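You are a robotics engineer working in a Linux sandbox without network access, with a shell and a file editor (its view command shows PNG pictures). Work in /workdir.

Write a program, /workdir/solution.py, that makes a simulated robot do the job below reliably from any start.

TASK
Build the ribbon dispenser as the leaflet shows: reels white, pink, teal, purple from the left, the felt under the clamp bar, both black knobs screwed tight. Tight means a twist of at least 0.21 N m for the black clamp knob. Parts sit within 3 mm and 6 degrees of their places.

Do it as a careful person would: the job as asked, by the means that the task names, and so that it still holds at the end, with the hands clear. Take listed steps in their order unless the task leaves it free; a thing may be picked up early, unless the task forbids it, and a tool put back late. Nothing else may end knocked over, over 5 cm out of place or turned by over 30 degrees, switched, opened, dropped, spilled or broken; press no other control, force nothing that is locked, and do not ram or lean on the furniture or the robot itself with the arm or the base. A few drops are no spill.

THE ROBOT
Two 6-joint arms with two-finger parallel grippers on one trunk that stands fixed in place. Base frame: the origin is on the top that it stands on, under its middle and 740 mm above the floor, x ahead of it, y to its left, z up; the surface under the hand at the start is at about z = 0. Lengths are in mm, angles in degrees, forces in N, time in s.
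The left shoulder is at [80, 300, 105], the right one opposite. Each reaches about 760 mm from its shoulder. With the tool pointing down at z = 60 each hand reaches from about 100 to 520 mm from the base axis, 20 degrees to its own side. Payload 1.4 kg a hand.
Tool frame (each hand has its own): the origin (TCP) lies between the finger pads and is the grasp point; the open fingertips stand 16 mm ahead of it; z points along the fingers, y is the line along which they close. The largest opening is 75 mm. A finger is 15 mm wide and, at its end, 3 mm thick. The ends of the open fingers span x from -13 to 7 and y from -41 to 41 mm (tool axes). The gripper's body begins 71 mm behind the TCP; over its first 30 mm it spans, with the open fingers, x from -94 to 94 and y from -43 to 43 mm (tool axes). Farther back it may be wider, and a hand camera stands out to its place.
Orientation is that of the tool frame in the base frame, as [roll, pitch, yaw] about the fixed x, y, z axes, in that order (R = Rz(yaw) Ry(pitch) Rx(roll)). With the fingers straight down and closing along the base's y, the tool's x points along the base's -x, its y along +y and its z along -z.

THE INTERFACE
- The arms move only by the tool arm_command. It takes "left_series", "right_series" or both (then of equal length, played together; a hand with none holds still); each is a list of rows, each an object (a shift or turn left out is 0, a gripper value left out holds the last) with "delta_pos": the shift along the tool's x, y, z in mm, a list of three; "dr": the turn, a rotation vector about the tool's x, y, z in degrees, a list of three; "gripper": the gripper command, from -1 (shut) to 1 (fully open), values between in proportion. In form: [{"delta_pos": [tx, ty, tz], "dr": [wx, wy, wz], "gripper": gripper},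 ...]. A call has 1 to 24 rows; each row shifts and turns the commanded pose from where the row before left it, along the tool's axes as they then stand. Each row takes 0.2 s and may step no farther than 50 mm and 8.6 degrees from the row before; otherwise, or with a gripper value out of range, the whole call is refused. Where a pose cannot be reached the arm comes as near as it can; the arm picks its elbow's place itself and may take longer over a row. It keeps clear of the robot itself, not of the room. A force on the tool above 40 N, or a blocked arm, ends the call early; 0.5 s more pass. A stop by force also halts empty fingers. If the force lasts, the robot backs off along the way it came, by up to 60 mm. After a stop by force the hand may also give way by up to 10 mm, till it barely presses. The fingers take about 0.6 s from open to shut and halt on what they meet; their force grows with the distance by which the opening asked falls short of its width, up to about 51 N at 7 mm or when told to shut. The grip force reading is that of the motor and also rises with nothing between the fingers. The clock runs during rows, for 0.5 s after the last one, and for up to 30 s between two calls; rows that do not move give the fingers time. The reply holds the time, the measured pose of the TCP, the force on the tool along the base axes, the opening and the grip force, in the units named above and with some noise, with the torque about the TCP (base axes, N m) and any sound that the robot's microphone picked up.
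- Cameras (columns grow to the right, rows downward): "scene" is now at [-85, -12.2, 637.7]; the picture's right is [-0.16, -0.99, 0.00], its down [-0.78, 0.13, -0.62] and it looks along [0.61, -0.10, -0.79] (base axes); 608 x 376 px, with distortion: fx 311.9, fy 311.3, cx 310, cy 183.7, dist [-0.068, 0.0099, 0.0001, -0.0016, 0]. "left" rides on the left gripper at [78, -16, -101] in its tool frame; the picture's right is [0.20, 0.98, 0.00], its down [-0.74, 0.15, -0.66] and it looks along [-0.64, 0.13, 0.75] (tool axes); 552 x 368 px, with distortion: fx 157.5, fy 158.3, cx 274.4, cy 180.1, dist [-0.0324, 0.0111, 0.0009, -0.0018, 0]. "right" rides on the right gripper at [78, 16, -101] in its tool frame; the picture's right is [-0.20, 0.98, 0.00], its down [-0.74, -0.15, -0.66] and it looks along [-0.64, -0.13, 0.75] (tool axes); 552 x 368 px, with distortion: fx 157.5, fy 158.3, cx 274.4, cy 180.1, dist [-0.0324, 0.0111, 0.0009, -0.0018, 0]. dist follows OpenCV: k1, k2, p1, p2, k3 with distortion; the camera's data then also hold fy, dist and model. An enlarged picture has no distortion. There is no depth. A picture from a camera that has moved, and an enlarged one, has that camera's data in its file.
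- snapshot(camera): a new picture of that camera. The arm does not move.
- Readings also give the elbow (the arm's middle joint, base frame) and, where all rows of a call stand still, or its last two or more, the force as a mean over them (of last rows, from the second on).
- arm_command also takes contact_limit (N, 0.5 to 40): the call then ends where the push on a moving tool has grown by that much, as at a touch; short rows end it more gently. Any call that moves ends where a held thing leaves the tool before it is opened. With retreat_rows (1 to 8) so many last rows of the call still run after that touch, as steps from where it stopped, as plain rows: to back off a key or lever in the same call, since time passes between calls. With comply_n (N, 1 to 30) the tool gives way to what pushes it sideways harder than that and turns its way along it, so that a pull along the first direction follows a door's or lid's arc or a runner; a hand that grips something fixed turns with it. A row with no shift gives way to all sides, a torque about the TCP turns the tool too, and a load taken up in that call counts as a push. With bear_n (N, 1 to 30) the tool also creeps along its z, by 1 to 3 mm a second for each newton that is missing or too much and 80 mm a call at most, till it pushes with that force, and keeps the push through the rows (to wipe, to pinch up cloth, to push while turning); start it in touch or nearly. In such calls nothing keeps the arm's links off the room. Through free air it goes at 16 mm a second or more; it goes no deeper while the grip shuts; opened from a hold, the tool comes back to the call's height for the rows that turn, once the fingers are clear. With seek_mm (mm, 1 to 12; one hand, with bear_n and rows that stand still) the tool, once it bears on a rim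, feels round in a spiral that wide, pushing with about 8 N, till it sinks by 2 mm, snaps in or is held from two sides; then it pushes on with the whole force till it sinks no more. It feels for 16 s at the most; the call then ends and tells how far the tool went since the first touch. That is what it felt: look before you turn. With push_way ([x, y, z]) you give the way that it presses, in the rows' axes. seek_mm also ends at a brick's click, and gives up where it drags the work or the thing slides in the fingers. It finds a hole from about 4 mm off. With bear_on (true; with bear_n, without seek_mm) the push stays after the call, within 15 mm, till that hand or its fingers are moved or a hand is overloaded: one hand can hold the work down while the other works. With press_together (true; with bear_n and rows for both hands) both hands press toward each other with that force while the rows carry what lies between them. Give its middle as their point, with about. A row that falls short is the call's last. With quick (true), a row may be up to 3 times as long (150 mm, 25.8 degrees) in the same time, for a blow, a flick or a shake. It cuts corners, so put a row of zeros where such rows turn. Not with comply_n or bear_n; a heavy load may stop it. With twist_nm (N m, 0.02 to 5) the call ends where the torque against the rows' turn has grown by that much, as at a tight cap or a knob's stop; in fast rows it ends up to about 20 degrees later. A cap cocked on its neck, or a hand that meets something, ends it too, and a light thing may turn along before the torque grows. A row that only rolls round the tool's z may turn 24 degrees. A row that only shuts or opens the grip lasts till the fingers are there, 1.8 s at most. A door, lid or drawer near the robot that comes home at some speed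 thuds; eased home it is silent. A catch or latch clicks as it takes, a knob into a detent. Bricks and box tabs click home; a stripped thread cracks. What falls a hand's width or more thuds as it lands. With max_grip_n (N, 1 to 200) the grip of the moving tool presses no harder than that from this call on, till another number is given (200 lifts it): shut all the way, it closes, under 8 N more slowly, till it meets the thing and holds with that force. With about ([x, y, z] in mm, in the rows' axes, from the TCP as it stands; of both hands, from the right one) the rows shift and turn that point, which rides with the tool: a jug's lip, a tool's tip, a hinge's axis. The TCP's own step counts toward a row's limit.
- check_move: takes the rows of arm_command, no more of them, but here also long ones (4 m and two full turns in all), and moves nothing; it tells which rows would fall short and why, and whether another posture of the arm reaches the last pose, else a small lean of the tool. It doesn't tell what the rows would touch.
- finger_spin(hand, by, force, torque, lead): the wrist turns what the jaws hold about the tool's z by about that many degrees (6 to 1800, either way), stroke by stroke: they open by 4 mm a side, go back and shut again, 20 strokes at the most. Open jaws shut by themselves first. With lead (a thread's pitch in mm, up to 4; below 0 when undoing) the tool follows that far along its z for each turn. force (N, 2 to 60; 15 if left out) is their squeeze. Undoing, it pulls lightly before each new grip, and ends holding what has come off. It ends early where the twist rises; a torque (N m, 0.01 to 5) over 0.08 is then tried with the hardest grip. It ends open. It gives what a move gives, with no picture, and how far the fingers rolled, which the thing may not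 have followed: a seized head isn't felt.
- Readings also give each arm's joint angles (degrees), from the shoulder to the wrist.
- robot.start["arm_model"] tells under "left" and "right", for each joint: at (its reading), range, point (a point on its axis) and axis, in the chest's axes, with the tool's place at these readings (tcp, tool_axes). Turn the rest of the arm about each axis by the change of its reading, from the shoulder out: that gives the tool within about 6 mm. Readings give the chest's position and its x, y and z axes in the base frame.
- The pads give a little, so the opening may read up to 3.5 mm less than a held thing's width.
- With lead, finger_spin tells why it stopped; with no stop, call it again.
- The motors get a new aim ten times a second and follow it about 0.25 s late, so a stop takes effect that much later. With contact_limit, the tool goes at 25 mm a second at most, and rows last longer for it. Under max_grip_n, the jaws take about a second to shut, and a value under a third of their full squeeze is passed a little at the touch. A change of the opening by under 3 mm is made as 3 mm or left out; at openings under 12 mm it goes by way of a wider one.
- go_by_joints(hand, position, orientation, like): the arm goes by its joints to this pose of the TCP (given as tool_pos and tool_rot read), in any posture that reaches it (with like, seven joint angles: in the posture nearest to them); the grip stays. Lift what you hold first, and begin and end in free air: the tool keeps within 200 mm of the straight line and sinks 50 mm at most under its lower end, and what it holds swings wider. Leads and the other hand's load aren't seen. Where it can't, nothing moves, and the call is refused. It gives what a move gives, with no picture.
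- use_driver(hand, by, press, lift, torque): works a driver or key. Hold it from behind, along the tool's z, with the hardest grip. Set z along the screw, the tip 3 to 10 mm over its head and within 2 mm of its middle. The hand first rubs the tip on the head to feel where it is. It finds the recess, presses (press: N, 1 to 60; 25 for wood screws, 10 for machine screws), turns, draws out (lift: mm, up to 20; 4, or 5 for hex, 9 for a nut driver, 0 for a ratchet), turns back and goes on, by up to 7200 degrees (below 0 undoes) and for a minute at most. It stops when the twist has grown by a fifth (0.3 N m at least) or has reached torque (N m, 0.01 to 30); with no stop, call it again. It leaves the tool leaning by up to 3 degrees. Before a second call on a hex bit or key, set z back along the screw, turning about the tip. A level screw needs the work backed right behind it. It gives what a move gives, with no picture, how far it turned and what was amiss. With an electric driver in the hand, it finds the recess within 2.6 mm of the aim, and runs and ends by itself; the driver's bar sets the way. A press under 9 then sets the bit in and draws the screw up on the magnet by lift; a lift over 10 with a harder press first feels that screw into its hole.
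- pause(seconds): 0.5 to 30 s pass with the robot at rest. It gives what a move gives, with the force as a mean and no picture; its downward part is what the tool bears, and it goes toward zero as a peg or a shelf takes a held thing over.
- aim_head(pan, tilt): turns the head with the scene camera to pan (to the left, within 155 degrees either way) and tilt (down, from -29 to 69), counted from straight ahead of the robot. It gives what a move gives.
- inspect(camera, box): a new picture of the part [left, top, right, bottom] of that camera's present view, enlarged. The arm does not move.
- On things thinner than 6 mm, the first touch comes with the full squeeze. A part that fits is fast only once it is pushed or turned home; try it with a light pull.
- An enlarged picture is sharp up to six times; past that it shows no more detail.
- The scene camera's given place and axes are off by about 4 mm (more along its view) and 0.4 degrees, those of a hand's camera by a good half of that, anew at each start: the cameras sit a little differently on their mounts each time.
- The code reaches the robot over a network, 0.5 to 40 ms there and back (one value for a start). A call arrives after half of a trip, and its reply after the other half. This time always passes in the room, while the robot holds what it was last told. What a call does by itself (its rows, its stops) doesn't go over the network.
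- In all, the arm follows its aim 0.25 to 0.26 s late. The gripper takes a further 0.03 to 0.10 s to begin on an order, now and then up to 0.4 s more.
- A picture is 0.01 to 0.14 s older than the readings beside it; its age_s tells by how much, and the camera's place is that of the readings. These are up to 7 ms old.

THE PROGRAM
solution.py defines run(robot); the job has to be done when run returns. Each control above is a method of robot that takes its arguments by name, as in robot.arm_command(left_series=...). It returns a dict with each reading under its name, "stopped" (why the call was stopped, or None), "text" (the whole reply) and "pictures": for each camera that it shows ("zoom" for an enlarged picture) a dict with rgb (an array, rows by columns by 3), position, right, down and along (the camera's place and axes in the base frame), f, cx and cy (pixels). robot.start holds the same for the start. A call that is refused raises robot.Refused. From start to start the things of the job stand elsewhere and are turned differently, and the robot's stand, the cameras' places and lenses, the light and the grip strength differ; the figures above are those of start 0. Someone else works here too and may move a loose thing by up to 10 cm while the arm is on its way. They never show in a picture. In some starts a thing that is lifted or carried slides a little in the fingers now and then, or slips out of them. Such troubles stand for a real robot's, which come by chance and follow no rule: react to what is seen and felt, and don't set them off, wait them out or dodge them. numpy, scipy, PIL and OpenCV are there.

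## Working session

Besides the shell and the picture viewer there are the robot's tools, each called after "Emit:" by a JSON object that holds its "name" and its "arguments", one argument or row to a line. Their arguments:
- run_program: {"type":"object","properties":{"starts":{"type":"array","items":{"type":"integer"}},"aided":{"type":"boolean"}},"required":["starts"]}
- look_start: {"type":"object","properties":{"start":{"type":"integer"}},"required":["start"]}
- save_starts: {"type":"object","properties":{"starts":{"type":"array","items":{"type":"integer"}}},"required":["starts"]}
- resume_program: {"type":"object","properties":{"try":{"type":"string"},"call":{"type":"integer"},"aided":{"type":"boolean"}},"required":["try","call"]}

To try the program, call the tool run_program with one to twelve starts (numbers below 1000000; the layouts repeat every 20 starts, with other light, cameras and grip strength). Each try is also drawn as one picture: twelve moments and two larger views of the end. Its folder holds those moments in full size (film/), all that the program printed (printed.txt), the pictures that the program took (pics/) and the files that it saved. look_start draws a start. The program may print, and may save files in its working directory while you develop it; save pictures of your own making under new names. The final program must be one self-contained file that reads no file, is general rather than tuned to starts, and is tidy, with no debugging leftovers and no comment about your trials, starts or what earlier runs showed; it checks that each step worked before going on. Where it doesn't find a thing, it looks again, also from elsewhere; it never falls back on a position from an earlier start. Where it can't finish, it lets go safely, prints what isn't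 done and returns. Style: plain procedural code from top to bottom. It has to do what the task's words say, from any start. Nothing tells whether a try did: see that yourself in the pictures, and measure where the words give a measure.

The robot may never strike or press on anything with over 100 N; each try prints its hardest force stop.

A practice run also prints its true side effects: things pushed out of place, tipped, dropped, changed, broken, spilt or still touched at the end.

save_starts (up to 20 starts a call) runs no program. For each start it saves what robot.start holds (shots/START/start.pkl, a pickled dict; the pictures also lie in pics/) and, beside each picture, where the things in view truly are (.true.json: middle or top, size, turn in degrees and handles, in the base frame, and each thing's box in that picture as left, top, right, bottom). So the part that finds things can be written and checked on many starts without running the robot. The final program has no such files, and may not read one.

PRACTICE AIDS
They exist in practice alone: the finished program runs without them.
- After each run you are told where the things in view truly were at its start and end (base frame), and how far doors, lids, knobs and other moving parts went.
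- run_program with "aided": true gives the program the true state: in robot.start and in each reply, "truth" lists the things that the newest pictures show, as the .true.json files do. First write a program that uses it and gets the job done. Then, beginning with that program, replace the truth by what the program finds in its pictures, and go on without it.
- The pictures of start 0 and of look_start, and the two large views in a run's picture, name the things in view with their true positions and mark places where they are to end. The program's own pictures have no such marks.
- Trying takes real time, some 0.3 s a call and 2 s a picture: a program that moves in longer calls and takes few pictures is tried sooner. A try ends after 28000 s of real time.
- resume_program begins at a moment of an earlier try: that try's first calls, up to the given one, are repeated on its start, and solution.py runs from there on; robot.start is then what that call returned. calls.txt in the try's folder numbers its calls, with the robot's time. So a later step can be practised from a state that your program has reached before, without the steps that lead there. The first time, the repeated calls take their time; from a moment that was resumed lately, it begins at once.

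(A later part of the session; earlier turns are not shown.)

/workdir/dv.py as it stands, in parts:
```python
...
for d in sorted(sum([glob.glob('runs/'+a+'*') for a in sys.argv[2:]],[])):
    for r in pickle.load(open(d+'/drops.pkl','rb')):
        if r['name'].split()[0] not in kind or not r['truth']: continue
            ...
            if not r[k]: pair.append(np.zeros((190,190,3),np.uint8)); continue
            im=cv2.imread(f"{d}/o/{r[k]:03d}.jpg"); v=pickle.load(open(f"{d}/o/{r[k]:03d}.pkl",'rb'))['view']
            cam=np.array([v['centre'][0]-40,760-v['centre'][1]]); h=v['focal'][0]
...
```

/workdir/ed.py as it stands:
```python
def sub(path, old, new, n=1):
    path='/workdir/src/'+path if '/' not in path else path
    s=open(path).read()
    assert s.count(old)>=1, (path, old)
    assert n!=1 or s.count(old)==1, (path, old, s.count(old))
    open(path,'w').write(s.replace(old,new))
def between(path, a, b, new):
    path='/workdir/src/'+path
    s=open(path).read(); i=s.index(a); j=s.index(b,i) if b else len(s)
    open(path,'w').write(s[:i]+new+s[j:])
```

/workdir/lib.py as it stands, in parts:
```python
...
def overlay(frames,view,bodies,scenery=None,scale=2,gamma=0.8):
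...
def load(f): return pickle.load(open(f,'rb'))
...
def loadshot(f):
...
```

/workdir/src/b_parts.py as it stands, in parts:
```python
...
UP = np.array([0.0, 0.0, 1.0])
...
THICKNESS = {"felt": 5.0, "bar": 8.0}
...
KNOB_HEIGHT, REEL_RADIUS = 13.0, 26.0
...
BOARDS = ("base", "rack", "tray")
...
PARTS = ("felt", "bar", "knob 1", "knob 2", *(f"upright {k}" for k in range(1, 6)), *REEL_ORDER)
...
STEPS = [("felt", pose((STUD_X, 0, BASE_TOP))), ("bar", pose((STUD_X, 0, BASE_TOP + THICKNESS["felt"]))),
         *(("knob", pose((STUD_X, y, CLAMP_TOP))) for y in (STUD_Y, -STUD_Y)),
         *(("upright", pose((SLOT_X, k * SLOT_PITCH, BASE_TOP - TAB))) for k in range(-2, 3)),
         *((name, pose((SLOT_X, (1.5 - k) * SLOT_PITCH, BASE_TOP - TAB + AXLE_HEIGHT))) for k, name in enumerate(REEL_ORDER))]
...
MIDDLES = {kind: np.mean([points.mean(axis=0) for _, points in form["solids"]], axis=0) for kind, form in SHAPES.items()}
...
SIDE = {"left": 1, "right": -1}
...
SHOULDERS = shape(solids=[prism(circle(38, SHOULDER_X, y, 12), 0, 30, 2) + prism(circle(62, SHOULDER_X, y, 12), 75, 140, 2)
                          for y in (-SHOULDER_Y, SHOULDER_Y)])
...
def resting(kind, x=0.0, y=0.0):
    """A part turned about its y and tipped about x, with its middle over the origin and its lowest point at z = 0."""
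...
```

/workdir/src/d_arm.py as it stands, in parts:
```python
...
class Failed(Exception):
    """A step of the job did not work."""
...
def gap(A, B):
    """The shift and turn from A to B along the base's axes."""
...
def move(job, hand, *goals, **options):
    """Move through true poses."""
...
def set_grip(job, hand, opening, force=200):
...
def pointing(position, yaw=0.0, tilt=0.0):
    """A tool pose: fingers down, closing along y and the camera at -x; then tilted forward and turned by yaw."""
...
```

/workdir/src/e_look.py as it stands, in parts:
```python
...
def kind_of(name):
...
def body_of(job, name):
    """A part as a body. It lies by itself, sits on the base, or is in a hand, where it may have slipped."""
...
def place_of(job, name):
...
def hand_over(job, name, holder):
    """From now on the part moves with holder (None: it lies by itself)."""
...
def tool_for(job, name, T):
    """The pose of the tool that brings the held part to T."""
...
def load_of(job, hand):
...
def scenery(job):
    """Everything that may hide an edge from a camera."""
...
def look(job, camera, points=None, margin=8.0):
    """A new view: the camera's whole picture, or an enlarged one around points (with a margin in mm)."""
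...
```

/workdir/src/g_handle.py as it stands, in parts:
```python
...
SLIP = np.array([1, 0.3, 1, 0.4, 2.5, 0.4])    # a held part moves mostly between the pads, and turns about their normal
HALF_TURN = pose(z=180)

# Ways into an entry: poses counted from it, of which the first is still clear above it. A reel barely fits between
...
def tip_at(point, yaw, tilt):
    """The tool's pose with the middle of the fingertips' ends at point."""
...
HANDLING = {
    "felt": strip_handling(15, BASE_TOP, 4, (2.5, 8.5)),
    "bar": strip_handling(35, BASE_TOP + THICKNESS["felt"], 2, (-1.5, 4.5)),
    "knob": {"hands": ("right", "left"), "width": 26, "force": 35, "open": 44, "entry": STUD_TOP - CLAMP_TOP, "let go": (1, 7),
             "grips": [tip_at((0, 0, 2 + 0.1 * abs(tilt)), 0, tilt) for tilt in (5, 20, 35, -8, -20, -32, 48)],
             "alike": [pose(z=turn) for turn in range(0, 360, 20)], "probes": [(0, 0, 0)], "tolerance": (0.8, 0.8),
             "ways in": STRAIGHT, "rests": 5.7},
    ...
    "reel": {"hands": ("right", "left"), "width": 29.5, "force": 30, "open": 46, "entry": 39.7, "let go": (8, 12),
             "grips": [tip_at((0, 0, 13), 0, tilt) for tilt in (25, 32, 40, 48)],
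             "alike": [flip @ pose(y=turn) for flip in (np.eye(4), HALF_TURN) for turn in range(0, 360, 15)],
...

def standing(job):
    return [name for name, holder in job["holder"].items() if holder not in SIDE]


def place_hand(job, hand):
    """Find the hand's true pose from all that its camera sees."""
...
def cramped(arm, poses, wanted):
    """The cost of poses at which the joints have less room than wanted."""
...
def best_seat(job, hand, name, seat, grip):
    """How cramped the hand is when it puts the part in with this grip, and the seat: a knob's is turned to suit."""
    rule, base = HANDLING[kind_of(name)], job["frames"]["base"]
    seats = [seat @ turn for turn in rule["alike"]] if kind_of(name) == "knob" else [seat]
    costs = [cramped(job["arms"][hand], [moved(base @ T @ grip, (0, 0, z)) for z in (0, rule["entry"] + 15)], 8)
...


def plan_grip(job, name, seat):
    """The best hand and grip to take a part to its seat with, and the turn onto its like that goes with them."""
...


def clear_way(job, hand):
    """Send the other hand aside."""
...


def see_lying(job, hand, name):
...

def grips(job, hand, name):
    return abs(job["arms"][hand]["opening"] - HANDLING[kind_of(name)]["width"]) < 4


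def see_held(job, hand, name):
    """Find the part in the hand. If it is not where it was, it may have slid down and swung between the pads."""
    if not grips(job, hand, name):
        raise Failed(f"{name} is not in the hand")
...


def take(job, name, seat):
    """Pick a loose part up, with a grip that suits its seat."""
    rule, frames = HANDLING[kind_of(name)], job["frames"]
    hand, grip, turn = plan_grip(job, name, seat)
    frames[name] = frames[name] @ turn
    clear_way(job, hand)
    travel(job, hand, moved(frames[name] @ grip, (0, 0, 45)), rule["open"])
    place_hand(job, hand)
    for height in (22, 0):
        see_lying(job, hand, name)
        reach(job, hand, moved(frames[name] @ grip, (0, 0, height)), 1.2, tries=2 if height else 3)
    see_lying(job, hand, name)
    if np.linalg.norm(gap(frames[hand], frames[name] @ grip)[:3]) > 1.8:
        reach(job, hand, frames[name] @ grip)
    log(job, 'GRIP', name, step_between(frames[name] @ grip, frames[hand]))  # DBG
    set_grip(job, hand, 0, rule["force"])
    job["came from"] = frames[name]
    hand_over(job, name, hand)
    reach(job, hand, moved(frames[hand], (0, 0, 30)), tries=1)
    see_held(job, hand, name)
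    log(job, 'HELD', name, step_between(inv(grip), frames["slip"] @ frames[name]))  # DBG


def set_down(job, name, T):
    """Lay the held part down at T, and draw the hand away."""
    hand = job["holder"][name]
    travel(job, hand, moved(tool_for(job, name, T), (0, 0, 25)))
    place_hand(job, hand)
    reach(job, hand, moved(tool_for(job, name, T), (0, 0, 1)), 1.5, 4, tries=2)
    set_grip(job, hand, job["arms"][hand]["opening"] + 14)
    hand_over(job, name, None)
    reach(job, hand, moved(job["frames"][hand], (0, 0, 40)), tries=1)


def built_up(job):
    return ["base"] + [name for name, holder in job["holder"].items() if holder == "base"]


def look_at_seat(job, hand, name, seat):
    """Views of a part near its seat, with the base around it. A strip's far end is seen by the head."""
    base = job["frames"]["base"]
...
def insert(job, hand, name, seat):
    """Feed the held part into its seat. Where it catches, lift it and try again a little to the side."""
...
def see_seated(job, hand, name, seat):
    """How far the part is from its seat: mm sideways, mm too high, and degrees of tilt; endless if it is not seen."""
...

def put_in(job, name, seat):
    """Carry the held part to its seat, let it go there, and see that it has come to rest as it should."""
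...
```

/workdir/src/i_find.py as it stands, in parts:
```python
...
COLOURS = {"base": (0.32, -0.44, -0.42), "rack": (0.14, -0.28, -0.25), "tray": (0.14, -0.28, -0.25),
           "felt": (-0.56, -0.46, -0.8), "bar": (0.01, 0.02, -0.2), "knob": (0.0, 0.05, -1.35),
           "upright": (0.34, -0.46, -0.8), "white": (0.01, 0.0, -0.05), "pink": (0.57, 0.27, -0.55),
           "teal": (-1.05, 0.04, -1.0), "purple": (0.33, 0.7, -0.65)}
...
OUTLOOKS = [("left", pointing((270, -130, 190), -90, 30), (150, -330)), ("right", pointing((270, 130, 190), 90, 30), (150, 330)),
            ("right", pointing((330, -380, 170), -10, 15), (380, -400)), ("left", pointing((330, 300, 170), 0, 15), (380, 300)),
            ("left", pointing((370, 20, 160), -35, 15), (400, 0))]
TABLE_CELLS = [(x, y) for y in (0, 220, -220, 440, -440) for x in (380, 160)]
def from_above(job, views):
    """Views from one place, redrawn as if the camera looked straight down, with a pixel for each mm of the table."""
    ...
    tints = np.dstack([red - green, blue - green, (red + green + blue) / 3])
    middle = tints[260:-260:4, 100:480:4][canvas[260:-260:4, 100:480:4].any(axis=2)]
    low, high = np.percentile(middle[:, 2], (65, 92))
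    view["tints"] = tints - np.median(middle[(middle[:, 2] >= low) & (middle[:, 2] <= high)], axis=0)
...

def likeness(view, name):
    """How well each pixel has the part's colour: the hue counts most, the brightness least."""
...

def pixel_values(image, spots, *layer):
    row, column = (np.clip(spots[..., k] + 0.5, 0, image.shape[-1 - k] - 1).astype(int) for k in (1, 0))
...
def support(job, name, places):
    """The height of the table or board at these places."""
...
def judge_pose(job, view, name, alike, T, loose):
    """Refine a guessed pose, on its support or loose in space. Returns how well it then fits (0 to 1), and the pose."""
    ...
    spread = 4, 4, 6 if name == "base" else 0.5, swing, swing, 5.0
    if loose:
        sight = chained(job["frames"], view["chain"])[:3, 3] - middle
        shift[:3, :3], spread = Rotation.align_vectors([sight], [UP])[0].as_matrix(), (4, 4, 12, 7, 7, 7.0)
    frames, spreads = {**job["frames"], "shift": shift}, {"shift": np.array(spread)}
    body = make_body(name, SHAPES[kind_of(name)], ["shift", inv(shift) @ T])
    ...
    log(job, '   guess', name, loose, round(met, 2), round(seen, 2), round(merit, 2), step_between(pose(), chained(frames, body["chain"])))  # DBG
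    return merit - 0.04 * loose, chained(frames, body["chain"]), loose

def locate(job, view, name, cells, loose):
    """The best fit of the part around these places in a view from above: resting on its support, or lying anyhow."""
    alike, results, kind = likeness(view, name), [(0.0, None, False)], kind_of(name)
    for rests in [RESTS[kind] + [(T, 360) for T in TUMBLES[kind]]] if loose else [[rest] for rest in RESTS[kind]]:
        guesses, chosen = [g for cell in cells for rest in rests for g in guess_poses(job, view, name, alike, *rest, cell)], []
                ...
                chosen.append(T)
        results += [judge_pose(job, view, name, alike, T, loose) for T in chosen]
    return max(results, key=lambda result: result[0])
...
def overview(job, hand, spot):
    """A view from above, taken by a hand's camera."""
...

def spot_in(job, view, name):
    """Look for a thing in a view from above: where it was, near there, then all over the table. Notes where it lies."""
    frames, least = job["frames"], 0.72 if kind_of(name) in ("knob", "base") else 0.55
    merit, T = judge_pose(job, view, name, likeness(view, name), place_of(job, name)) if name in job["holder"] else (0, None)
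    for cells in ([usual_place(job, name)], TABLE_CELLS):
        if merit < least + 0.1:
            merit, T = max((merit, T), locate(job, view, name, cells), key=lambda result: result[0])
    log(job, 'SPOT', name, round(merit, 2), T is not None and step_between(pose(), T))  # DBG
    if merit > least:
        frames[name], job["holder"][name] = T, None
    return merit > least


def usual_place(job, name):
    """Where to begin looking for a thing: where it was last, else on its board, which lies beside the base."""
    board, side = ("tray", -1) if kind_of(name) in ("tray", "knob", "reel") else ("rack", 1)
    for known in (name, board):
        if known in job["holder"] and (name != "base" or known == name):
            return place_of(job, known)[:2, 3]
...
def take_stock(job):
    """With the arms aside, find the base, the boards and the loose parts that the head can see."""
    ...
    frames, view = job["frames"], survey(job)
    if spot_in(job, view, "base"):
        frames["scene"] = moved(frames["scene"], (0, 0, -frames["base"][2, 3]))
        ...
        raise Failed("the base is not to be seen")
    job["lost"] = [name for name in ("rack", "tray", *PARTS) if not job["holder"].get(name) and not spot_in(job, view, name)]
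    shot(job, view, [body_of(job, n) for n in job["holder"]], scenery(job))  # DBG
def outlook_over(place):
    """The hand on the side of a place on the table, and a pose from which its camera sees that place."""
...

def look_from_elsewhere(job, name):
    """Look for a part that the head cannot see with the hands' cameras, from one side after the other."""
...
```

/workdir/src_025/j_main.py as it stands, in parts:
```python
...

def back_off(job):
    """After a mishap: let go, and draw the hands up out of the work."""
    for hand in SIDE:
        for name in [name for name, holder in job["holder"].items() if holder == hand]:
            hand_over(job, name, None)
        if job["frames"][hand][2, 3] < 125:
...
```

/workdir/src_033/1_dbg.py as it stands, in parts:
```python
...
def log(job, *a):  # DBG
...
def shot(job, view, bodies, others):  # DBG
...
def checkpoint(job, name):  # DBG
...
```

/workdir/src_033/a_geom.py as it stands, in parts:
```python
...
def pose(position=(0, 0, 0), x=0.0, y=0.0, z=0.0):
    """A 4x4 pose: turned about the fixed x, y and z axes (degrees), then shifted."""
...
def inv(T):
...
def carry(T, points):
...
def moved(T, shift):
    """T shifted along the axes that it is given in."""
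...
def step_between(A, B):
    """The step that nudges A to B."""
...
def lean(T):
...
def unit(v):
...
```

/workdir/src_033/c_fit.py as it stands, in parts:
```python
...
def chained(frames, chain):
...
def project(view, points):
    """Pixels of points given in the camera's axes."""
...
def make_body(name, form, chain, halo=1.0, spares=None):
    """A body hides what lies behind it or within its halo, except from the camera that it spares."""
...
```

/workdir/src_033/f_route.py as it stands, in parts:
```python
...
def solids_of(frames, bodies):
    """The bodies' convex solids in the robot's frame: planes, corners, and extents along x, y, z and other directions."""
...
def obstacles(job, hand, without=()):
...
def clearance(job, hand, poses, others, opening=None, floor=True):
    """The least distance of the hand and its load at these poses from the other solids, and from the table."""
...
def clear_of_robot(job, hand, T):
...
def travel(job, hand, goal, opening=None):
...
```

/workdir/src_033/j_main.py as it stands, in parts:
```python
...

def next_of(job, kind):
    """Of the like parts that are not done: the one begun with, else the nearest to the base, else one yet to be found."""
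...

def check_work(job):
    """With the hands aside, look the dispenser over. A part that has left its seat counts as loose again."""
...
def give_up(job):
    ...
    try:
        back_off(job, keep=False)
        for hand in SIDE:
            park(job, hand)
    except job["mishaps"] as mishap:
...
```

View /tmp/m.png

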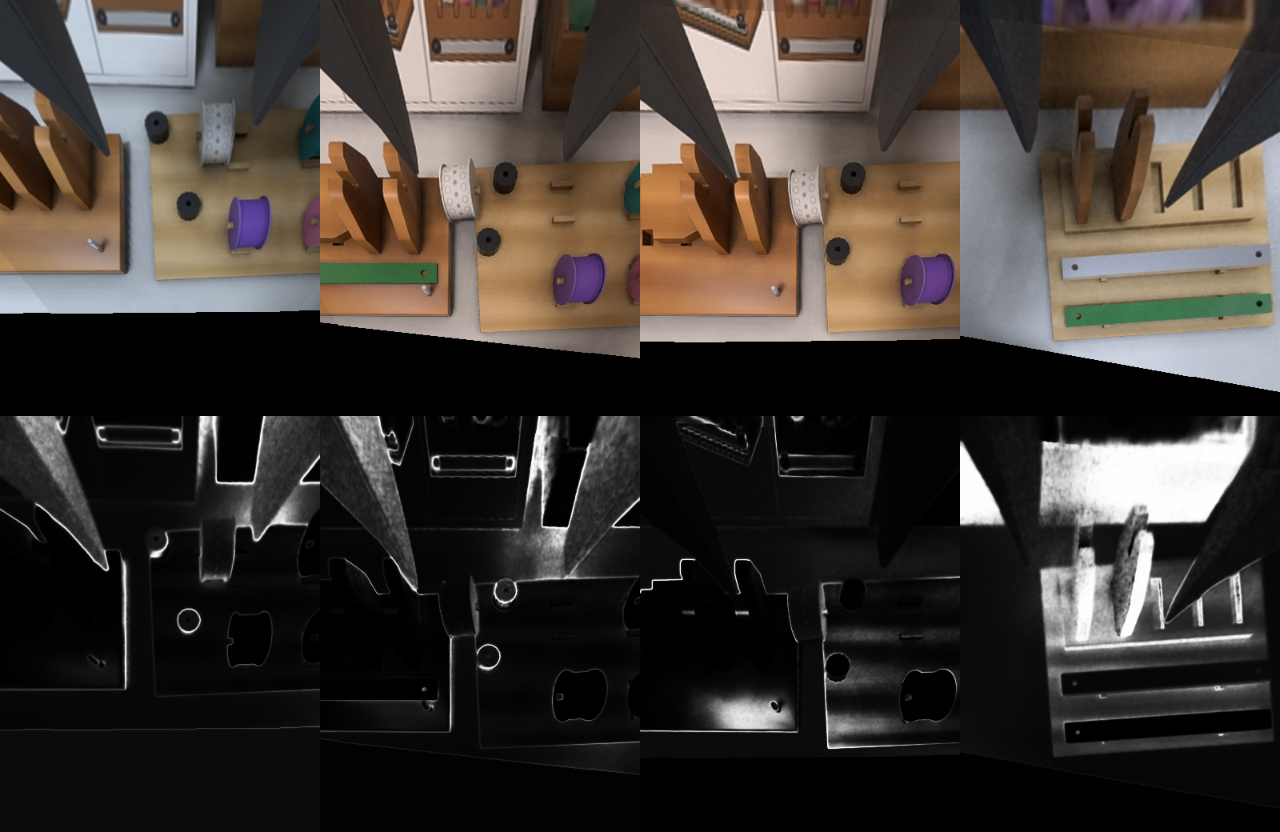

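```bash
cd /workdir && python3 - <<'E'
from ed import *
sub('i_find.py','''    middle = tints[260:-260:4, 100:480:4][canvas[260:-260:4, 100:480:4].any(axis=2)]
''','''    near = np.s_[260:-260:4, 100:480:4]
    off_boards = support(job, "table", np.c_[x[near].ravel(), y[near].ravel()]).reshape(x[near].shape) == 0
    middle = tints[near][canvas[near].any(axis=2) & off_boards]
''')
between('i_find.py','def likeness','def pixel_values','''def likeness(job, view, name):
    """How well each pixel has the part's colour: the hue counts most. Pixels that show another known part do not."""
    colour = np.array(COLOURS[name.split()[0]], np.float32)
    depth, (u, v) = np.linalg.norm(colour[:2]), unit(colour[:2])
    axes = np.array([(u, v, 0), (-v, u, 0), (0, 0, 1)]).T / (0.1 + 0.35 * depth, 0.1 + 0.12 * depth, 0.45 - 0.25 * colour[2])
    alike = 1 / (1 + np.sum(((view["tints"] - colour) @ axes.astype(np.float32)) ** 2, axis=2) ** 2)
    others = [body_of(job, other) for other in standing(job) if other != name and kind_of(other) == kind_of(name)]
    for _, points, _, _ in solids_of(job["frames"], others):
        pixels = project(view, carry(inv(chained(job["frames"], view["chain"])), points))
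        cv2.fillConvexPoly(alike, cv2.convexHull(pixels.astype(np.int32)), 0.25)
    return alike


''')
sub('i_find.py','''    alike, results, kind = likeness(view, name), [(0.0, None, False)], kind_of(name)
''','''    alike, results, kind = likeness(job, view, name), [(0.0, None)], kind_of(name)
''')
sub('i_find.py','return merit - 0.04 * loose, chained(frames, body["chain"]), loose','return merit - 0.04 * loose, chained(frames, body["chain"])')
sub('i_find.py','''        results += [judge_pose''','''        if loose:
            chosen += [place_of(job, name)] + [moved(job["frames"]["base"] @ seat, (0, 0, z)) for what, seat in STEPS
                                               if kind_of(what) == kind for z in (0, HANDLING[kind]["entry"])]
        results += [judge_pose''')
between('i_find.py','def spot_in','def usual_place','''def spot_in(job, view, name):
    """Look for a thing in a view from above: where it was, near there, then all over the table. Notes where it lies."""
    least, known = 0.72 if name == "base" else 0.62 if kind_of(name) == "knob" else 0.55, name in job["holder"]
    results = [judge_pose(job, view, name, likeness(job, view, name), place_of(job, name), False) if known else (0.0, None)]
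    if results[0][0] < least + 0.15:
        ways = (False, True) if known and name not in BOARDS else (False,)
        results += [locate(job, view, name, [usual_place(job, name)], loose) for loose in ways]
    if max(merit for merit, _ in results) < least + (0.2 if kind_of(name) == "knob" else 0.1):
        results.append(locate(job, view, name, TABLE_CELLS, False))
    merit, T = max(results, key=lambda result: result[0])
    log(job, 'SPOT', name, round(merit, 2), T is not None and step_between(pose(), T))  # DBG
    job['merit'] = merit  # DBG
    if merit > least:
        job["frames"][name], job["holder"][name] = T, None
    return merit > least


''')
E
cat > td.py <<'E'
from lib import *
import sys,lib
lib.log=lambda *a:None
kinds=sys.argv[1].split(','); out=sys.argv[2]; ims=[]
def crop(im,v,c,k):
    cam=np.array([v['centre'][0]-40,760-v['centre'][1]]); h=v['focal'][0]
    p=cam+(np.array(c[:2])-cam)*h/(h-c[2]); s=1 if k=='head' else h/(h-c[2])*0.9
    M=np.array([[0,-s,p[0]+40+95*s],[s,0,760-p[1]-95*s]])
    return cv2.warpAffine(im,M,(190,190),flags=cv2.WARP_INVERSE_MAP|cv2.INTER_LINEAR)
def retint(job,view):
    v=from_above(job,[view]); return {**view,'tints':v['tints'],'bare':v['bare']}
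for d in sorted(sum([glob.glob('runs/'+a+'*') for a in sys.argv[3:]],[])):
    found={}
    for r in load(d+'/drops.pkl'):
        name=r['name']
        if name.split()[0] not in kinds or not r['truth']: continue
        c=np.array(r['truth']['centre']); pair=[]; txt=f"{d[14:]}:{r['head']} {name:10}"; T=pose((c[0]+20,c[1]-20,100))
        for k in ('head','hand'):
            if not r[k]: pair.append(np.zeros((190,190,3),np.uint8)); continue
            job,view=loadshot(f"{d}/o/{r[k]:03d}.pkl"); job['done']={}
            for n,P in found.items(): job['frames'][n]=P; job['holder'][n]=None
            view=retint(job,view); job['frames'][name]=T; job['holder'][name]=None
            t=time.time(); ok=spot_in(job,view,name); T=job['frames'][name]
            txt+=f" | {job['merit']:.2f} e{np.linalg.norm(carry(T,MIDDLES[kind_of(name)])-c):4.0f} {time.time()-t:2.0f}s"
            im=overlay(job['frames'],view,[body_of(job,name)],scenery(job),1) if ok else view['rgb'][:,:,::-1].copy()
            pair.append(crop(im,view,c,k))
        print(txt,flush=True); found[name]=T
        os.makedirs('st',exist_ok=True); pickle.dump((job['frames'],job['holder'],job['arms'],name),open(f"st/{d[5:]}_{r['head']}.pkl",'wb'))
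        im=np.hstack(pair); cv2.putText(im,txt[:16],(3,14),0,0.5,(0,255,255),1); ims.append(im)
while len(ims)%4: ims.append(0*ims[0])
cv2.imwrite(out,np.vstack([np.hstack(ims[i:i+4]) for i in range(0,len(ims),4)]))
E
export OMP_NUM_THREADS=1 OPENBLAS_NUM_THREADS=1; K=upright,white,pink,teal,purple,knob,felt,bar; (timeout 570 python3 td.py $K /tmp/u.png 034_start{0,1,2,3} > /tmp/u.txt 2>&1 &) ; timeout 570 python3 td.py $K /tmp/m.png 034_start{4,5,6,8}; sleep 30; cat /tmp/u.txt
```

```text
4:47 upright 3  | 0.76 e  13 11s | 0.71 e  14  0s
4:55 white      | 0.66 e  11  4s | 0.72 e  15  3s
4:63 felt       | 0.93 e   8  4s | 0.87 e   9  0s
4:71 knob 1     | 0.96 e  10  2s | 1.00 e  10  0s
4:79 upright 4  | 0.81 e   9 11s | 0.66 e  17 12s
4:87 teal       | 0.79 e  11  3s | 0.80 e  11  0s
5:42 upright 3  | 0.77 e   4 11s | 0.69 e   4 10s
5:50 pink       | 0.74 e   9  3s | 0.62 e   2  4s
5:58 bar        | 0.89 e   3  4s | 0.83 e   3  0s
5:66 knob 2     | 0.83 e   7  2s | 0.69 e   2  2s
5:74 upright 4  | 0.85 e   9 15s | 0.64 e   4 18s
5:82 purple     | 0.84 e   7  3s | 0.83 e   7  0s
6:26 upright 2  | 0.82 e   8 10s | 0.73 e   8  0s
6:34 teal       | 0.75 e  10  3s | 0.77 e   9  0s
6:42 felt       | 0.73 e  37  4s | 0.76 e   5  4s
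6:50 knob 1     | 0.77 e  12  2s | 0.55 e  12  2s
6:58 upright 3  | 0.79 e   7 11s | 0.46 e   7 13s
6:66 white      | 0.75 e   8  4s | 0.73 e  15  4s
8:54 upright 2  | 0.76 e   4 12s | 0.79 e   4  0s
8:62 white      | 0.78 e   9  4s | 0.51 e   9  6s
8:70 felt       | 0.77 e   3  4s | 0.70 e   2  0s
8:78 knob 1     | 0.97 e   2  2s | 0.92 e   3  0s
8:91 teal       | 0.88 e   2  3s | 0.78 e   2  0s
0:56 upright 3  | 0.81 e   7 13s | 0.66 e   7 12s
0:64 white      | 0.74 e   4  4s | 0.71 e   5  3s
0:72 felt       | 0.76 e   4  4s | 0.78 e   4  0s
0:80 knob 2     | 0.97 e   4  2s | 0.98 e   4  0s
0:88 upright 5  | 0.76 e  22 11s | 0.53 e  22 14s
0:96 teal       | 0.70 e   3  3s | 0.62 e   3  4s
1:29 upright 1  | 0.89 e   7 11s | 0.61 e   4 14s
1:37 pink       | 0.60 e  41  4s | 0.65 e   2  4s
1:45 bar        | 0.90 e   3  4s | 0.87 e   3  0s
1:53 knob 1     | 0.95 e   2  2s | 0.92 e   3  0s
1:61 upright 2  | 0.76 e   7 12s | 0.73 e   7  0s
1:69 purple     | 0.87 e   2  3s | 0.87 e   3  0s
2:59 upright 1  | 0.73 e   5 12s | 0.77 e   5  0s
2:67 teal       | 0.78 e   4  3s | 0.75 e   3  0s
2:75 felt       | 0.78 e  11  4s | 0.73 e  12  3s
2:83 knob 1     | 0.98 e   3  2s | 0.98 e   3  0s
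2:91 upright 4  | 0.76 e   4 12s | 0.80 e   4 13s
2:99 white      | 0.69 e  11  4s | 0.45 e  11  5s
3:59 upright 1  | 0.86 e   7 14s | 0.64 e  11 15s
3:67 purple     | 0.68 e  11  3s | 0.89 e  11  0s
3:75 bar        | 0.91 e   8  5s | 0.76 e   8  0s
3:83 knob 1     | 0.98 e   9  2s | 0.94 e   9  0s
```

```bash
cd /workdir && grep -h " PLAN " runs/03[03]_*/log.txt runs/02[569]_*/log.txt | awk '{k=$3; v=($3=="knob"||$3=="upright")?$5:$4; if (v<-3) print k,v}' | sort -k2 -n | uniq -c | head -20; python3 - <<'E'
from ed import *
sub('g_handle.py','''"alike": [pose(z=turn) for turn in range(0, 360, 20)], "probes": [(0, 0, 0)], "tolerance": (0.8, 0.8),''',
'''"alike": [flip @ turn for flip in (np.eye(4), pose(KNOB_HEIGHT * UP, 180)) for turn in KNOB_TURNS],
             "probes": [(0, 0, 0)], "tolerance": (0.8, 0.8),''')
sub('g_handle.py','HALF_TURN = pose(z=180)\n','HALF_TURN, KNOB_TURNS = pose(z=180), [pose(z=turn) for turn in range(0, 360, 20)]\n')
sub('g_handle.py','seats = [seat @ turn for turn in rule["alike"]] if','seats = [seat @ turn for turn in KNOB_TURNS] if')
sub('g_handle.py','"grips": [tip_at((0, 0, 13), 0, tilt) for tilt in (25, 32, 40, 48)],','"grips": [tip_at((0, 0, tip), 0, tilt) for tip in (13, 20) for tilt in (25, 32, 40, 48)],')
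sub('g_handle.py','''def standing(job):''','''def spare(cost, width, opening, force, grips):
    return {"cost": cost, "width": width, "open": opening, "force": force, "grips": grips}


# Grips for a part that has fallen and cannot be taken straight to its seat, and the ways to set it down afterwards.
SPARE_GRIPS = {
    **{strip: [spare(10, thickness, 24, 15, [pose(MIDDLES[strip], y=y) @ tip_at((0, 24, 0), -90, 10) for y in (90, -90)])]
       for strip, thickness in THICKNESS.items()},
    "knob": [spare(10, 26, 44, 35, [tip_at(MIDDLES["knob"], 0, tilt) @ pose((0, 0, 6)) for tilt in (70, 85, -70)])],
    "upright": [spare(9, 11.5, 28, 200, [pose(MIDDLES["upright"]) @ pointing((0, 0, 0), 0, tilt) @ pose((0, 0, -28))
                                         for tilt in (50, -45, 0)]),
                spare(10, 55, 75, 35, [tip_at((0, 0, 72), 90, tilt) for tilt in (55, 45, -50, -40)]),
                spare(14, 59, 75, 35, [tip_at((0, 3 * np.sign(tilt), 3), 90, tilt) for tilt in (-90, -105, -120, 130)]),
                spare(15, 11.5, 28, 200, [pose(MIDDLES["upright"]) @ pointing((0, 0, 0), 0, tilt) @ pose((0, 0, -30))
                                          for tilt in (90, 135, -90, -135)]),
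                spare(16, 55, 75, 35, [tip_at((0, 0, 68), 90, tilt) for tilt in (20, -20, 75, -75, 100)])],
    "reel": [spare(10, 51, 68, 20, [tip_at((0, -14.3 * np.sign(tilt), 0), 90, tilt) @ pose((0, 0, 9)) for tilt in (45, -45, 55)]),
             spare(12, 47, 68, 20, [tip_at((0, 0, -4), 90, tilt) for tilt in (0, -20)])]}
STANDS = {**{strip: [resting(strip, y=y) for y in (0, 45, -45)] for strip in THICKNESS},
          "knob": [resting("knob", x) @ turn for x in (0, 35) for turn in KNOB_TURNS[:18 if x else 1]],
          "upright": [resting("upright", x, y) for x, y in ((0, 0), (90, 0), (-90, 0), (0, 90), (0, -90))],
          "reel": [resting("reel", x, y) for x in (0, 15, -15) for y in (0, 20, -20)]}


def standing(job):''')
between('g_handle.py','def plan_grip','def clear_way','''def drawn_back(T, distance):
    """A tool pose moved upward, within the plane of its finger pads."""
    return moved(T, distance * unit(UP - T[2, 1] * T[:3, 1]))


def plan_grip(job, name, seat):
    """The best way to take a part: its merit, the hand, the kind of grip, the grip, and a turn of the part onto its like."""
    rule, lying = HANDLING[kind_of(name)], place_of(job, name)
    best, shoulders = (-30,), solids_of({}, [make_body("robot", SHOULDERS, [])])
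    for hold in [rule] + SPARE_GRIPS[kind_of(name)]:
        for rank, hand in enumerate(rule["hands"]):
            arm, things = job["arms"][hand], obstacles(job, hand, BOARDS + (name,))
            boards = obstacles(job, hand, [n for n in job["holder"] if n not in BOARDS])
            for order, grip in enumerate(hold["grips"]):
                most = -hold.get("cost", 0) - 1.5 * rank - 0.3 * order
                if most < best[0]:
                    break
                cost, goal = best_seat(job, hand, name, seat, grip) if hold is rule else (0, None)
                for turn in rule["alike"]:
                    T = lying @ turn @ grip
                    aim = job["frames"]["base"] @ goal @ grip if hold is rule else pointing((0, 0, 0), -30 * SIDE[hand])
                    merit = most - cost - 0.005 * np.linalg.norm(gap(T, aim)[3:])
                    if T[2, 2] > -0.5 or merit < best[0]:
                        continue
                    merit -= cramped(arm, [T, drawn_back(T, 45)], 6)
                    if merit > best[0]:
                        clear = clearance(job, hand, [T, drawn_back(T, 25)], things, hold["open"], False)
                        merit -= max(0, 8 - clear) + max(0, -clear)
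                        merit -= 2 * max(0, 1 - clearance(job, hand, [T], boards, hold["open"]))
                        merit -= 0.15 * max(0, 10 - clearance(job, hand, [T], shoulders, hold["open"], False))
                    if merit > best[0] and clear_of_robot(job, hand, T):
                        best = merit, hand, hold, grip, turn
    log(job, 'PLAN', name, round(best[0], 1), *([best[1], 'cost', best[2].get('cost', 0), 'tilt', round(180 - lean(best[3])), 'pick', step_between(pointing((0, 0, 0)), lying @ best[4] @ best[3])[3:]] if len(best) > 1 else []))  # DBG
    return best


''')
sub('g_handle.py','''def grips(job, hand, name):
    return abs(job["arms"][hand]["opening"] - HANDLING[kind_of(name)]["width"]) < 4
''','''def grips(job, hand):
    """Whether the fingers stand as far apart as the grip in use wants them."""
    return abs(job["arms"][hand]["opening"] - job["hold"]["width"]) < max(4, 0.16 * job["hold"]["width"])
''')
sub('g_handle.py','if not grips(job, hand, name):','if not grips(job, hand):')
between('g_handle.py','def take(','def built_up','''def take(job, name, seat):
    """Pick a loose part up, if possible with a grip that suits its seat."""
    frames, plan = job["frames"], plan_grip(job, name, seat)
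    if len(plan) == 1:
        raise Failed(f"no way to take hold of {name}")
    _, hand, job["hold"], grip, turn = plan
    frames[name] = frames[name] @ turn
    clear_way(job, hand)
    travel(job, hand, drawn_back(frames[name] @ grip, 45), job["hold"]["open"])
    place_hand(job, hand)
    for height in (22, 0):
        see_lying(job, hand, name)
        reach(job, hand, drawn_back(frames[name] @ grip, height), 1.2, tries=2 if height else 3)
    see_lying(job, hand, name)
    if np.linalg.norm(gap(frames[hand], frames[name] @ grip)[:3]) > 1.8:
        reach(job, hand, frames[name] @ grip)
    log(job, 'GRIP', name, step_between(frames[name] @ grip, frames[hand]))  # DBG
    set_grip(job, hand, 0, job["hold"]["force"])
    hand_over(job, name, hand)
    reach(job, hand, moved(frames[hand], (0, 0, 30)), tries=1)
    see_held(job, hand, name)
    log(job, 'HELD', name, step_between(inv(grip), frames["slip"] @ frames[name]))  # DBG


def plan_rest(job, name, seat):
    """A pose on the free table to set the held part down in, and from which it is easy to take again."""
    hand, base, grip = job["holder"][name], job["frames"]["base"], tool_for(job, name, pose())
    spots = [(base[0, 3] / 2 - 8, y, 0) for y in (0, 60, -60, 120, -120)]
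    spots += [carry(base, (x, 505 * SIDE[hand], 0)) for x in (40, -30)]
    others, options = obstacles(job, hand) + solids_of({}, [make_body("robot", SHOULDERS, [])]), []
    for stand in sorted((T for T in STANDS[kind_of(name)] if (T @ grip)[2, 2] < -0.45), key=lambda T: lean(T) // 10):
        for yaw in range(0, 360, 30):
            merit, best = -12, None
            for rank, spot in enumerate(spots):
                T = pose(spot, z=yaw) @ stand
                here = -0.1 * rank - cramped(job["arms"][hand], [T @ grip, moved(T @ grip, (0, 0, 40))], 8)
                if here > merit:
                    here -= 0.3 * max(0, 25 - clearance(job, hand, [T @ grip], others, 75, False))
                    here -= 2 * max(0, -1 - clearance(job, hand, [T @ grip], []))
                if here > merit and clear_of_robot(job, hand, T @ grip):
                    merit, best = here, T
            if best is not None:
                there = {**job, "frames": {**job["frames"], name: best}, "holder": {**job["holder"], name: None}}
                options.append((merit + plan_grip(there, name, seat)[0], best))
        if options and max(merit for merit, _ in options) > -4:
            break
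    if not options:
        raise Failed(f"no place to set {name} down")
    merit, T = max(options, key=lambda option: option[0])
    log(job, 'REST', name, round(merit, 1), step_between(pose(), T), 'tool', step_between(pointing((0, 0, 0)), T @ grip)[3:])  # DBG
    return T


def set_down(job, name, seat):
    """Set the held part down on the table, and draw the hand away."""
    hand, T = job["holder"][name], plan_rest(job, name, seat)
    clear_way(job, hand)
    travel(job, hand, moved(tool_for(job, name, T), (0, 0, 25)))
    place_hand(job, hand)
    see_held(job, hand, name)
    for height in (8, -1.5):
        reach(job, hand, moved(tool_for(job, name, T), (0, 0, height)), 1.5, 4, tries=2)
    set_grip(job, hand, job["arms"][hand]["opening"] + 18)
    job["frames"][name], job["holder"][name] = T, None
    reach(job, hand, drawn_back(job["frames"][hand], 45), tries=1)


''')
between('g_handle.py','def put_in',None,'''def sits(job, hand, name, seat):
    """Whether a part that no hand holds has come to rest in its seat. If so, it belongs to the base from now on."""
    rests = HANDLING[kind_of(name)]["rests"]
    job["frames"][name], job["holder"][name] = moved(seat, (0, 0, rests)), "base"
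    aside, high, tilt = see_seated(job, hand, name, seat)
    if aside > 2 or high > rests + 2.2 or tilt > 4:
        hand_over(job, name, None)
    return job["holder"][name] == "base"


def put_in(job, name, seat):
    """Carry the held part to its seat, let it go there, and see that it has come to rest as it should."""
    rule, frames, hand = HANDLING[kind_of(name)], job["frames"], job["holder"][name]
    seat = best_seat(job, hand, name, seat, tool_for(job, name, pose()))[1]
    clear_way(job, hand)
    travel(job, hand, tool_for(job, name, moved(frames["base"] @ seat, (0, 0, rule["entry"] + rule["ways in"][0][0][2, 3] + 11))))
    see_held(job, hand, name)
    place_hand(job, hand)
    insert(job, hand, name, seat)
    set_grip(job, hand, rule["width"] + 9)
    hand_over(job, name, None)
    move(job, hand, moved(frames[hand], (0, 0, 42 if kind_of(name) == "upright" else 30)), stride=8)
    if not sits(job, hand, name, seat):
        raise Failed(f"{name} is not down in its place")


''')
between('i_find.py','def look_from_elsewhere',None,'''def look_closer(job, name):
    """Look at a part with a hand's camera; for a lost one, from one side after the other. Returns that hand."""
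    near, lost = usual_place(job, name), name in job["lost"]
    outlooks = [outlook[:2] for outlook in sorted(OUTLOOKS, key=lambda outlook: np.linalg.norm(outlook[2] - near))]
    outlooks.insert(0 if name in job["holder"] else 1, outlook_over(near))
    for hand, spot in outlooks:
        view = overview(job, hand, spot)
        found = spot_in(job, view, name, 0.55)
        shot(job, view, [body_of(job, n) for n in job["holder"]], scenery(job))  # DBG
        if found or not lost:
            job["lost"] = [other for other in job["lost"] if other != name]
            return hand
    raise Failed(f"{name} is nowhere to be seen")


''')
sub('i_find.py','def spot_in(job, view, name):','def spot_in(job, view, name, least):')
sub('i_find.py','''    least, known = 0.72 if name == "base" else 0.62 if kind_of(name) == "knob" else 0.55, name in job["holder"]
''','''    least, known = least + (0.1 if kind_of(name) in ("knob", "base") else 0), name in job["holder"]
''')
sub('i_find.py','if results[0][0] < least + 0.15:','if results[0][0] < least + 0.1:')
sub('i_find.py','< least + (0.2 if kind_of(name) == "knob" else 0.1):','< least + 0.1:')
sub('i_find.py','if spot_in(job, view, "base"):','if spot_in(job, view, "base", 0.62):')
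sub('i_find.py','not job["holder"].get(name) and not spot_in(job, view, name)]','not job["holder"].get(name) and not spot_in(job, view, name, 0.55 if name in BOARDS else 0.62)]')
between('j_main.py','def next_of','def check_work','''def next_of(job, kind, tries):
    """Of the like parts that are not done: the one begun with, unless it keeps failing, else the nearest to the base."""
    def rank(name):
        far = np.inf if name in job["lost"] else np.linalg.norm(gap(job["frames"]["base"], place_of(job, name))[:3])
        return not job["holder"].get(name), tries.count(name) // 3, -tries.count(name), far
    return min((name for name in PARTS if name.split()[0] == kind and name not in job["done"]), key=rank)


def back_off(job):
    """Draw the hands up out of the work, and let go of what is no longer held."""
    for hand, arm in job["arms"].items():
        for name in load_of(job, hand):
            if arm["opening"] < 3:
                hand_over(job, name, None)
        if not load_of(job, hand) and arm["opening"] < 42:
            set_grip(job, hand, 42)
        if job["frames"][hand][2, 3] < 135:
            move(job, hand, drawn_back(job["frames"][hand], 45), stride=8)


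def fetch(job, name, seat, doubted):
    """Get a loose part into a hand so that it can go to its seat, turning it over on the table as often as that takes."""
    for _ in range(4):
        if doubted:
            hand = look_closer(job, name)
            lying, seated = place_of(job, name), job["frames"]["base"] @ moved(seat, HANDLING[kind_of(name)]["rests"] * UP)
            if np.linalg.norm(gap(lying, seated)[:3]) < 6 and sits(job, hand, name, seat):
                return
            job["frames"][name] = lying
        take(job, name, seat)
        if job["hold"] is HANDLING[kind_of(name)]:
            return
        set_down(job, name, seat)
        doubted = True
    raise Failed(f"{name} cannot be set upright")


def mount(job, kind, seat):
    """Put a part of this kind into its seat. After a mishap, look at everything anew and try again."""
    tries = []
    while len(tries) < 8:
        name = next_of(job, kind, tries)
        try:
            if tries:
                back_off(job)
                if job["holder"].get(name) in SIDE and (len(tries) % 2 == 0 or job["hold"] is not HANDLING[kind_of(name)]):
                    set_down(job, name, seat)
                take_stock(job)
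            if not job["holder"].get(name):
                fetch(job, name, seat, name in tries + job["lost"])
            if job["holder"][name] in SIDE:
                put_in(job, name, seat)
            if kind == "knob":
                screw_down(job, name, seat)
            return name
        except job["mishaps"] as mishap:
            log(job, 'MISHAP', mishap)  # DBG
            for c in ('scene', 'left', 'right'): shot(job, look(job, c), [], [])  # DBG
            checkpoint(job, f'mishap{job["nshot"]}')  # DBG
            print(f"Trying again: {mishap}")
            tries.append(name)
    raise Failed(f"{name} could not be put in")


''')
sub('j_main.py','''        back_off(job, keep=False)
        for hand in SIDE:
''','''        back_off(job)
        for hand in SIDE:
            for name in load_of(job, hand):
                set_down(job, name, pose())
''')
E
cat > tp.py <<'E'
from lib import *
import lib,sys
out=[]
lib.log=lambda j,*a: out.append(' '.join(str(x) for x in a))
lib.clear_of_robot=lambda *a: True
for f in sorted(glob.glob('st/'+sys.argv[1]+'*.pkl')):
    F,H,A,name=load(f); job={'frames':F,'holder':H,'arms':A,'done':{},'reply':{'t':0}}; kind=kind_of(name)
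    if len(sys.argv)>2 and kind not in sys.argv[2]: continue
    seat=[s for k,s in STEPS if kind_of(k)==kind][-2 if kind in('upright','reel','knob') else 0]
    print(f[3:-4],name,step_between(pose(),F[name]))
    for _ in range(3):
        t=time.time(); p=plan_grip(job,name,seat); print('   ',out[-1],round(time.time()-t))
        if len(p)==1 or p[2] is HANDLING[kind]: break
        _,hand,hold,grip,turn=p; F[name]=F[name]@turn; F[hand]=F[name]@grip; hand_over(job,name,hand); A[hand]['opening']=hold['width']; t=time.time()
        try: T=plan_rest(job,name,seat)
        except Failed as e: print('   ',e); break
        print('   ',out[-1],round(time.time()-t)); F[name]=T; H[name]=None
E
export OMP_NUM_THREADS=1 OPENBLAS_NUM_THREADS=1; ls st | wc -l; (timeout 550 python3 tp.py 034 upright > /tmp/u.txt 2>&1 &); timeout 500 python3 tp.py 034 reel,knob,felt,bar | awk '/^034/{h=$0; n=0; next} {n++; if ($0 !~ /cost 0/ || n>1 || $0 ~ / -[0-9.]*[4-9]\.[0-9] | -1[0-9]/) {if(h) print h; h=""; print}}'; sleep 45; cat /tmp/u.txt
```

```text
      3 upright -15
      1 knob -9.4
      1 knob -8.9
      2 knob -8.8
      1 knob -7.0
      1 knob -5.4
      1 knob -4.8
      1 knob -3.4
      1 knob -3.3
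46
034_start0_96 teal [ 343.5  -121.59   68.74    3.6    -0.      0.13]
    PLAN teal -8.1 right cost 0 tilt 25 pick [ -3.57 -24.99   0.65] 1
034_start3_75 bar [255.72 -91.03  23.95  -0.04   0.13 168.12]
    PLAN bar -2.7 left cost 0 tilt 15 pick [ 13.38 -10.91 101.23] 0
034_start4_55 white [ 316.   -259.02   20.43    1.06   15.51  179.3 ]
    PLAN white -6.4 right cost 0 tilt 32 pick [ 9.84 13.64  1.15] 1
034_start4_63 felt [ 227.99 -113.12   24.04   -0.02    0.03  179.97]
    PLAN felt -2.4 left cost 0 tilt 15 pick [ 11.78 -11.79  89.47] 0
034_start4_71 knob 1 [ 268.7  -288.97    8.26    0.      0.      0.  ]
    PLAN knob 1 -0.3 right cost 0 tilt 5 pick [ -0.87  -4.95 -19.99] 0
034_start5_50 pink [ 328.58 -126.59   72.65    7.37    0.03   -0.59]
    PLAN pink -6.1 right cost 0 tilt 25 pick [ -6.51 -54.89   4.08] 1
034_start5_58 bar [283.24 128.62  22.02  -6.44   9.6  177.93]
    PLAN bar -16.2 left cost 0 tilt 5 pick [  5.6  -12.02  91.53] 0
034_start5_66 knob 2 [ 377.12 -237.21   21.81  -59.35   75.09   59.34]
    PLAN knob 2 -10.9 right cost 10 tilt 70 pick [-13.37 -16.91 -75.81] 1
    REST knob 2 -2.1 [ 284.7  -566.42    7.8    46.88   27.06  171.67] tool [-56.98 -21.03 158.89] 1
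    PLAN knob 2 -0.1 right cost 0 tilt 5 pick [ 11.13  28.12 -19.8 ] 0
034_start5_82 purple [ 293.52 -349.94   28.88   -8.85   96.67  145.56]
    PLAN purple -10.3 right cost 10 tilt 45 pick [ 22.99  11.55 -86.2 ] 0
    REST purple -0.0 [150.1  60.   26.    0.    0.    0. ] tool [-35.18 -35.18 -84.92] 0
    PLAN purple 0.1 right cost 0 tilt 25 pick [  0. -25.   0.] 0
034_start6_34 teal [ 371.45 -372.08   28.65   66.63   53.79   47.43]
    PLAN teal -10.5 right cost 10 tilt 45 pick [ -8.59 -39.1  -54.11] 0
    REST teal -0.7 [ 364.14 -565.19   26.      0.      0.    120.  ] tool [-57.99  15.54 140.  ] 0
    PLAN teal -0.2 right cost 0 tilt 25 pick [ 13.08 -22.66  59.01] 0
034_start6_42 felt [244.28 169.93  17.4   -1.6    3.87 177.02]
    PLAN felt -0.5 left cost 0 tilt 15 pick [ 13.32 -14.34  92.28] 0
034_start6_50 knob 1 [ 355.42 -188.48   12.96   73.97    1.53    1.18]
    PLAN knob 1 -15.6 right cost 10 tilt 85 pick [16.73 -0.78 89.49] 1
    REST knob 1 -1.8 [ 360.91 -567.06    7.8   -12.03   33.05   19.37] tool [ -4.3  -50.83 -22.85] 3
    PLAN knob 1 -0.4 right cost 0 tilt 20 pick [17.06 10.47 -3.01] 0
034_start6_66 white [ 377.3  -226.4    28.4     2.25    2.38   28.49]
    PLAN white -0.1 right cost 0 tilt 25 pick [ -8.42 -22.1  -27.5 ] 0
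034_start8_62 white [352.47  74.25  32.39  38.06  -0.86   1.44]
    PLAN white -0.1 right cost 0 tilt 25 pick [-38.09 -10.48   1.88] 0
034_start0_56 upright 3 [364.22 115.99   0.21  -0.02   0.     1.87]
    PLAN upright 3 0.0 left cost 0 tilt 25 pick [ -0.38 -25.    -1.84] 0
034_start0_88 upright 5 [365.8   44.73  15.98   0.     0.05 179.12]
    PLAN upright 5 0.0 left cost 0 tilt 25 pick [  0.22 -25.     0.86] 0
034_start1_29 upright 1 [359.19 -13.07  22.63  -0.81  -0.75 178.04]
    PLAN upright 1 0.0 left cost 0 tilt 25 pick [ -0.05 -25.52   2.03] 0
034_start1_61 upright 2 [386.62 167.18  22.02  90.    -2.24  -2.22]
    PLAN upright 2 -14.6 left cost 14 tilt 90 pick [ -0.01  -0.02 -87.16] 0
    REST upright 2 -11.3 [126.91 -97.73   5.84  29.58 110.4  110.4 ] tool [ -0.  -0. 120.] 1
    PLAN upright 2 -11.1 left cost 10 tilt 50 pick [ 41.59 -24.01 114.27] 0
    REST upright 2 -0.2 [148.69  60.     0.     0.     0.   -30.  ] tool [ 26.12  45.23 -56.  ] 0
    PLAN upright 2 -0.1 left cost 0 tilt 25 pick [  6.54 -24.42  29.52] 0
034_start2_59 upright 1 [321.05 213.14  21.98  89.96   3.39   3.51]
    PLAN upright 1 -12.5 right cost 10 tilt 50 pick [-32.76 -30.46 -90.18] 0
    REST upright 1 -2.2 [ 307.52 -563.71    0.      0.      0.    120.  ] tool [-64.19  17.2  137.67] 0
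    PLAN upright 1 -1.7 right cost 0 tilt 25 pick [ 13.08 -22.66  59.01] 0
034_start2_91 upright 4 [289.48 135.68  27.35  87.46 -17.75 -16.75]
    PLAN upright 4 -23.1 left cost 14 tilt 90 pick [  1.47   0.51 -67.94] 0
    REST upright 4 -11.7 [307.7  489.86   5.84  90.     0.     0.  ] tool [ -0.   0. -90.] 1
    PLAN upright 4 -11.2 left cost 10 tilt 50 pick [-31.3  -31.3  -85.99] 0
    REST upright 4 -0.4 [307.7  446.29   0.     0.     0.   180.  ] tool [-39.04  39.04  83.72] 0
    PLAN upright 4 0.1 left cost 0 tilt 25 pick [  0. -25.   0.] 0
034_start3_59 upright 1 [325.9  180.16   7.57  -0.8    8.55   5.44]
    PLAN upright 1 0.0 left cost 0 tilt 25 pick [ -0.39 -16.43  -5.49] 0
034_start3_91 upright 4 [345. 193. 100.   0.   0.   0.]
    PLAN upright 4 0.1 left cost 0 tilt 25 pick [  0. -25.   0.] 0
034_start4_47 upright 3 [302.2  -78.28  30.12  90.61   0.02   1.11]
    PLAN upright 3 -15.8 right cost 14 tilt 90 pick [  0.07  -1.02 -90.71] 0
    REST upright 3 -12.9 [ 270.57 -623.42    5.84   69.28  -69.28  -69.28] tool [-0.  0.  0.] 1
    PLAN upright 3 -12.3 right cost 10 tilt 55 pick [  54.13   -0.   -171.67] 0
    REST upright 3 -0.4 [122.54 -60.     0.     0.     0.   -60.  ] tool [-14.39 -53.7  -27.64] 1
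    PLAN upright 3 -0.2 left cost 0 tilt 25 pick [ 13.08 -22.66  59.01] 0
034_start4_79 upright 4 [325.29  52.41   0.47   0.04   0.02 179.77]
    PLAN upright 4 0.1 left cost 0 tilt 25 pick [  0.06 -24.97   0.22] 0
034_start5_42 upright 3 [357.5    3.08  29.79  89.24 -13.51 -13.5 ]
    PLAN upright 3 -14.9 left cost 14 tilt 90 pick [  0.02   0.01 -72.79] 0
    REST upright 3 -11.3 [128.32 -97.73   5.84  29.58 110.4  110.4 ] tool [ -0.  -0. 120.] 1
    PLAN upright 3 -11.1 left cost 10 tilt 50 pick [ 41.59 -24.01 114.27] 0
    REST upright 3 -0.2 [150.1  60.    0.    0.    0.  -30. ] tool [ 26.12  45.23 -56.  ] 0
    PLAN upright 3 -0.1 left cost 0 tilt 25 pick [  6.54 -24.42  29.52] 0
034_start5_74 upright 4 [ 376.99  283.84   18.89  -52.96    0.61 -171.97]
    PLAN upright 4 -0.7 left cost 0 tilt 40 pick [-0.38 -5.76  0.08] 0
034_start6_26 upright 2 [383.5   28.09  29.78  89.94  -2.3   -2.15]
    PLAN upright 2 -12.4 right cost 10 tilt 50 pick [-30.22 -31.9  -83.35] 0
    REST upright 2 -0.1 [ 152.61    0.      0.     -0.     -0.   -150.  ] tool [-26.12  45.23  56.  ] 0
    PLAN upright 2 -0.1 left cost 0 tilt 25 pick [ -6.54 -24.42 -29.52] 0
034_start6_58 upright 3 [349.83 -60.01  10.47  -0.02   1.19   0.31]
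    PLAN upright 3 0.0 left cost 0 tilt 25 pick [ -0.05 -23.81  -0.31] 0
034_start8_54 upright 2 [375.44 177.76  21.96  90.03   1.03   1.09]
    PLAN upright 2 -12.5 right cost 10 tilt 50 pick [-31.76 -31.08 -87.28] 0
    REST upright 2 -0.1 [ 149.98    0.      0.     -0.     -0.   -150.  ] tool [-26.12  45.23  56.  ] 0
    PLAN upright 2 -0.1 left cost 0 tilt 25 pick [ -6.54 -24.42 -29.52] 0
```

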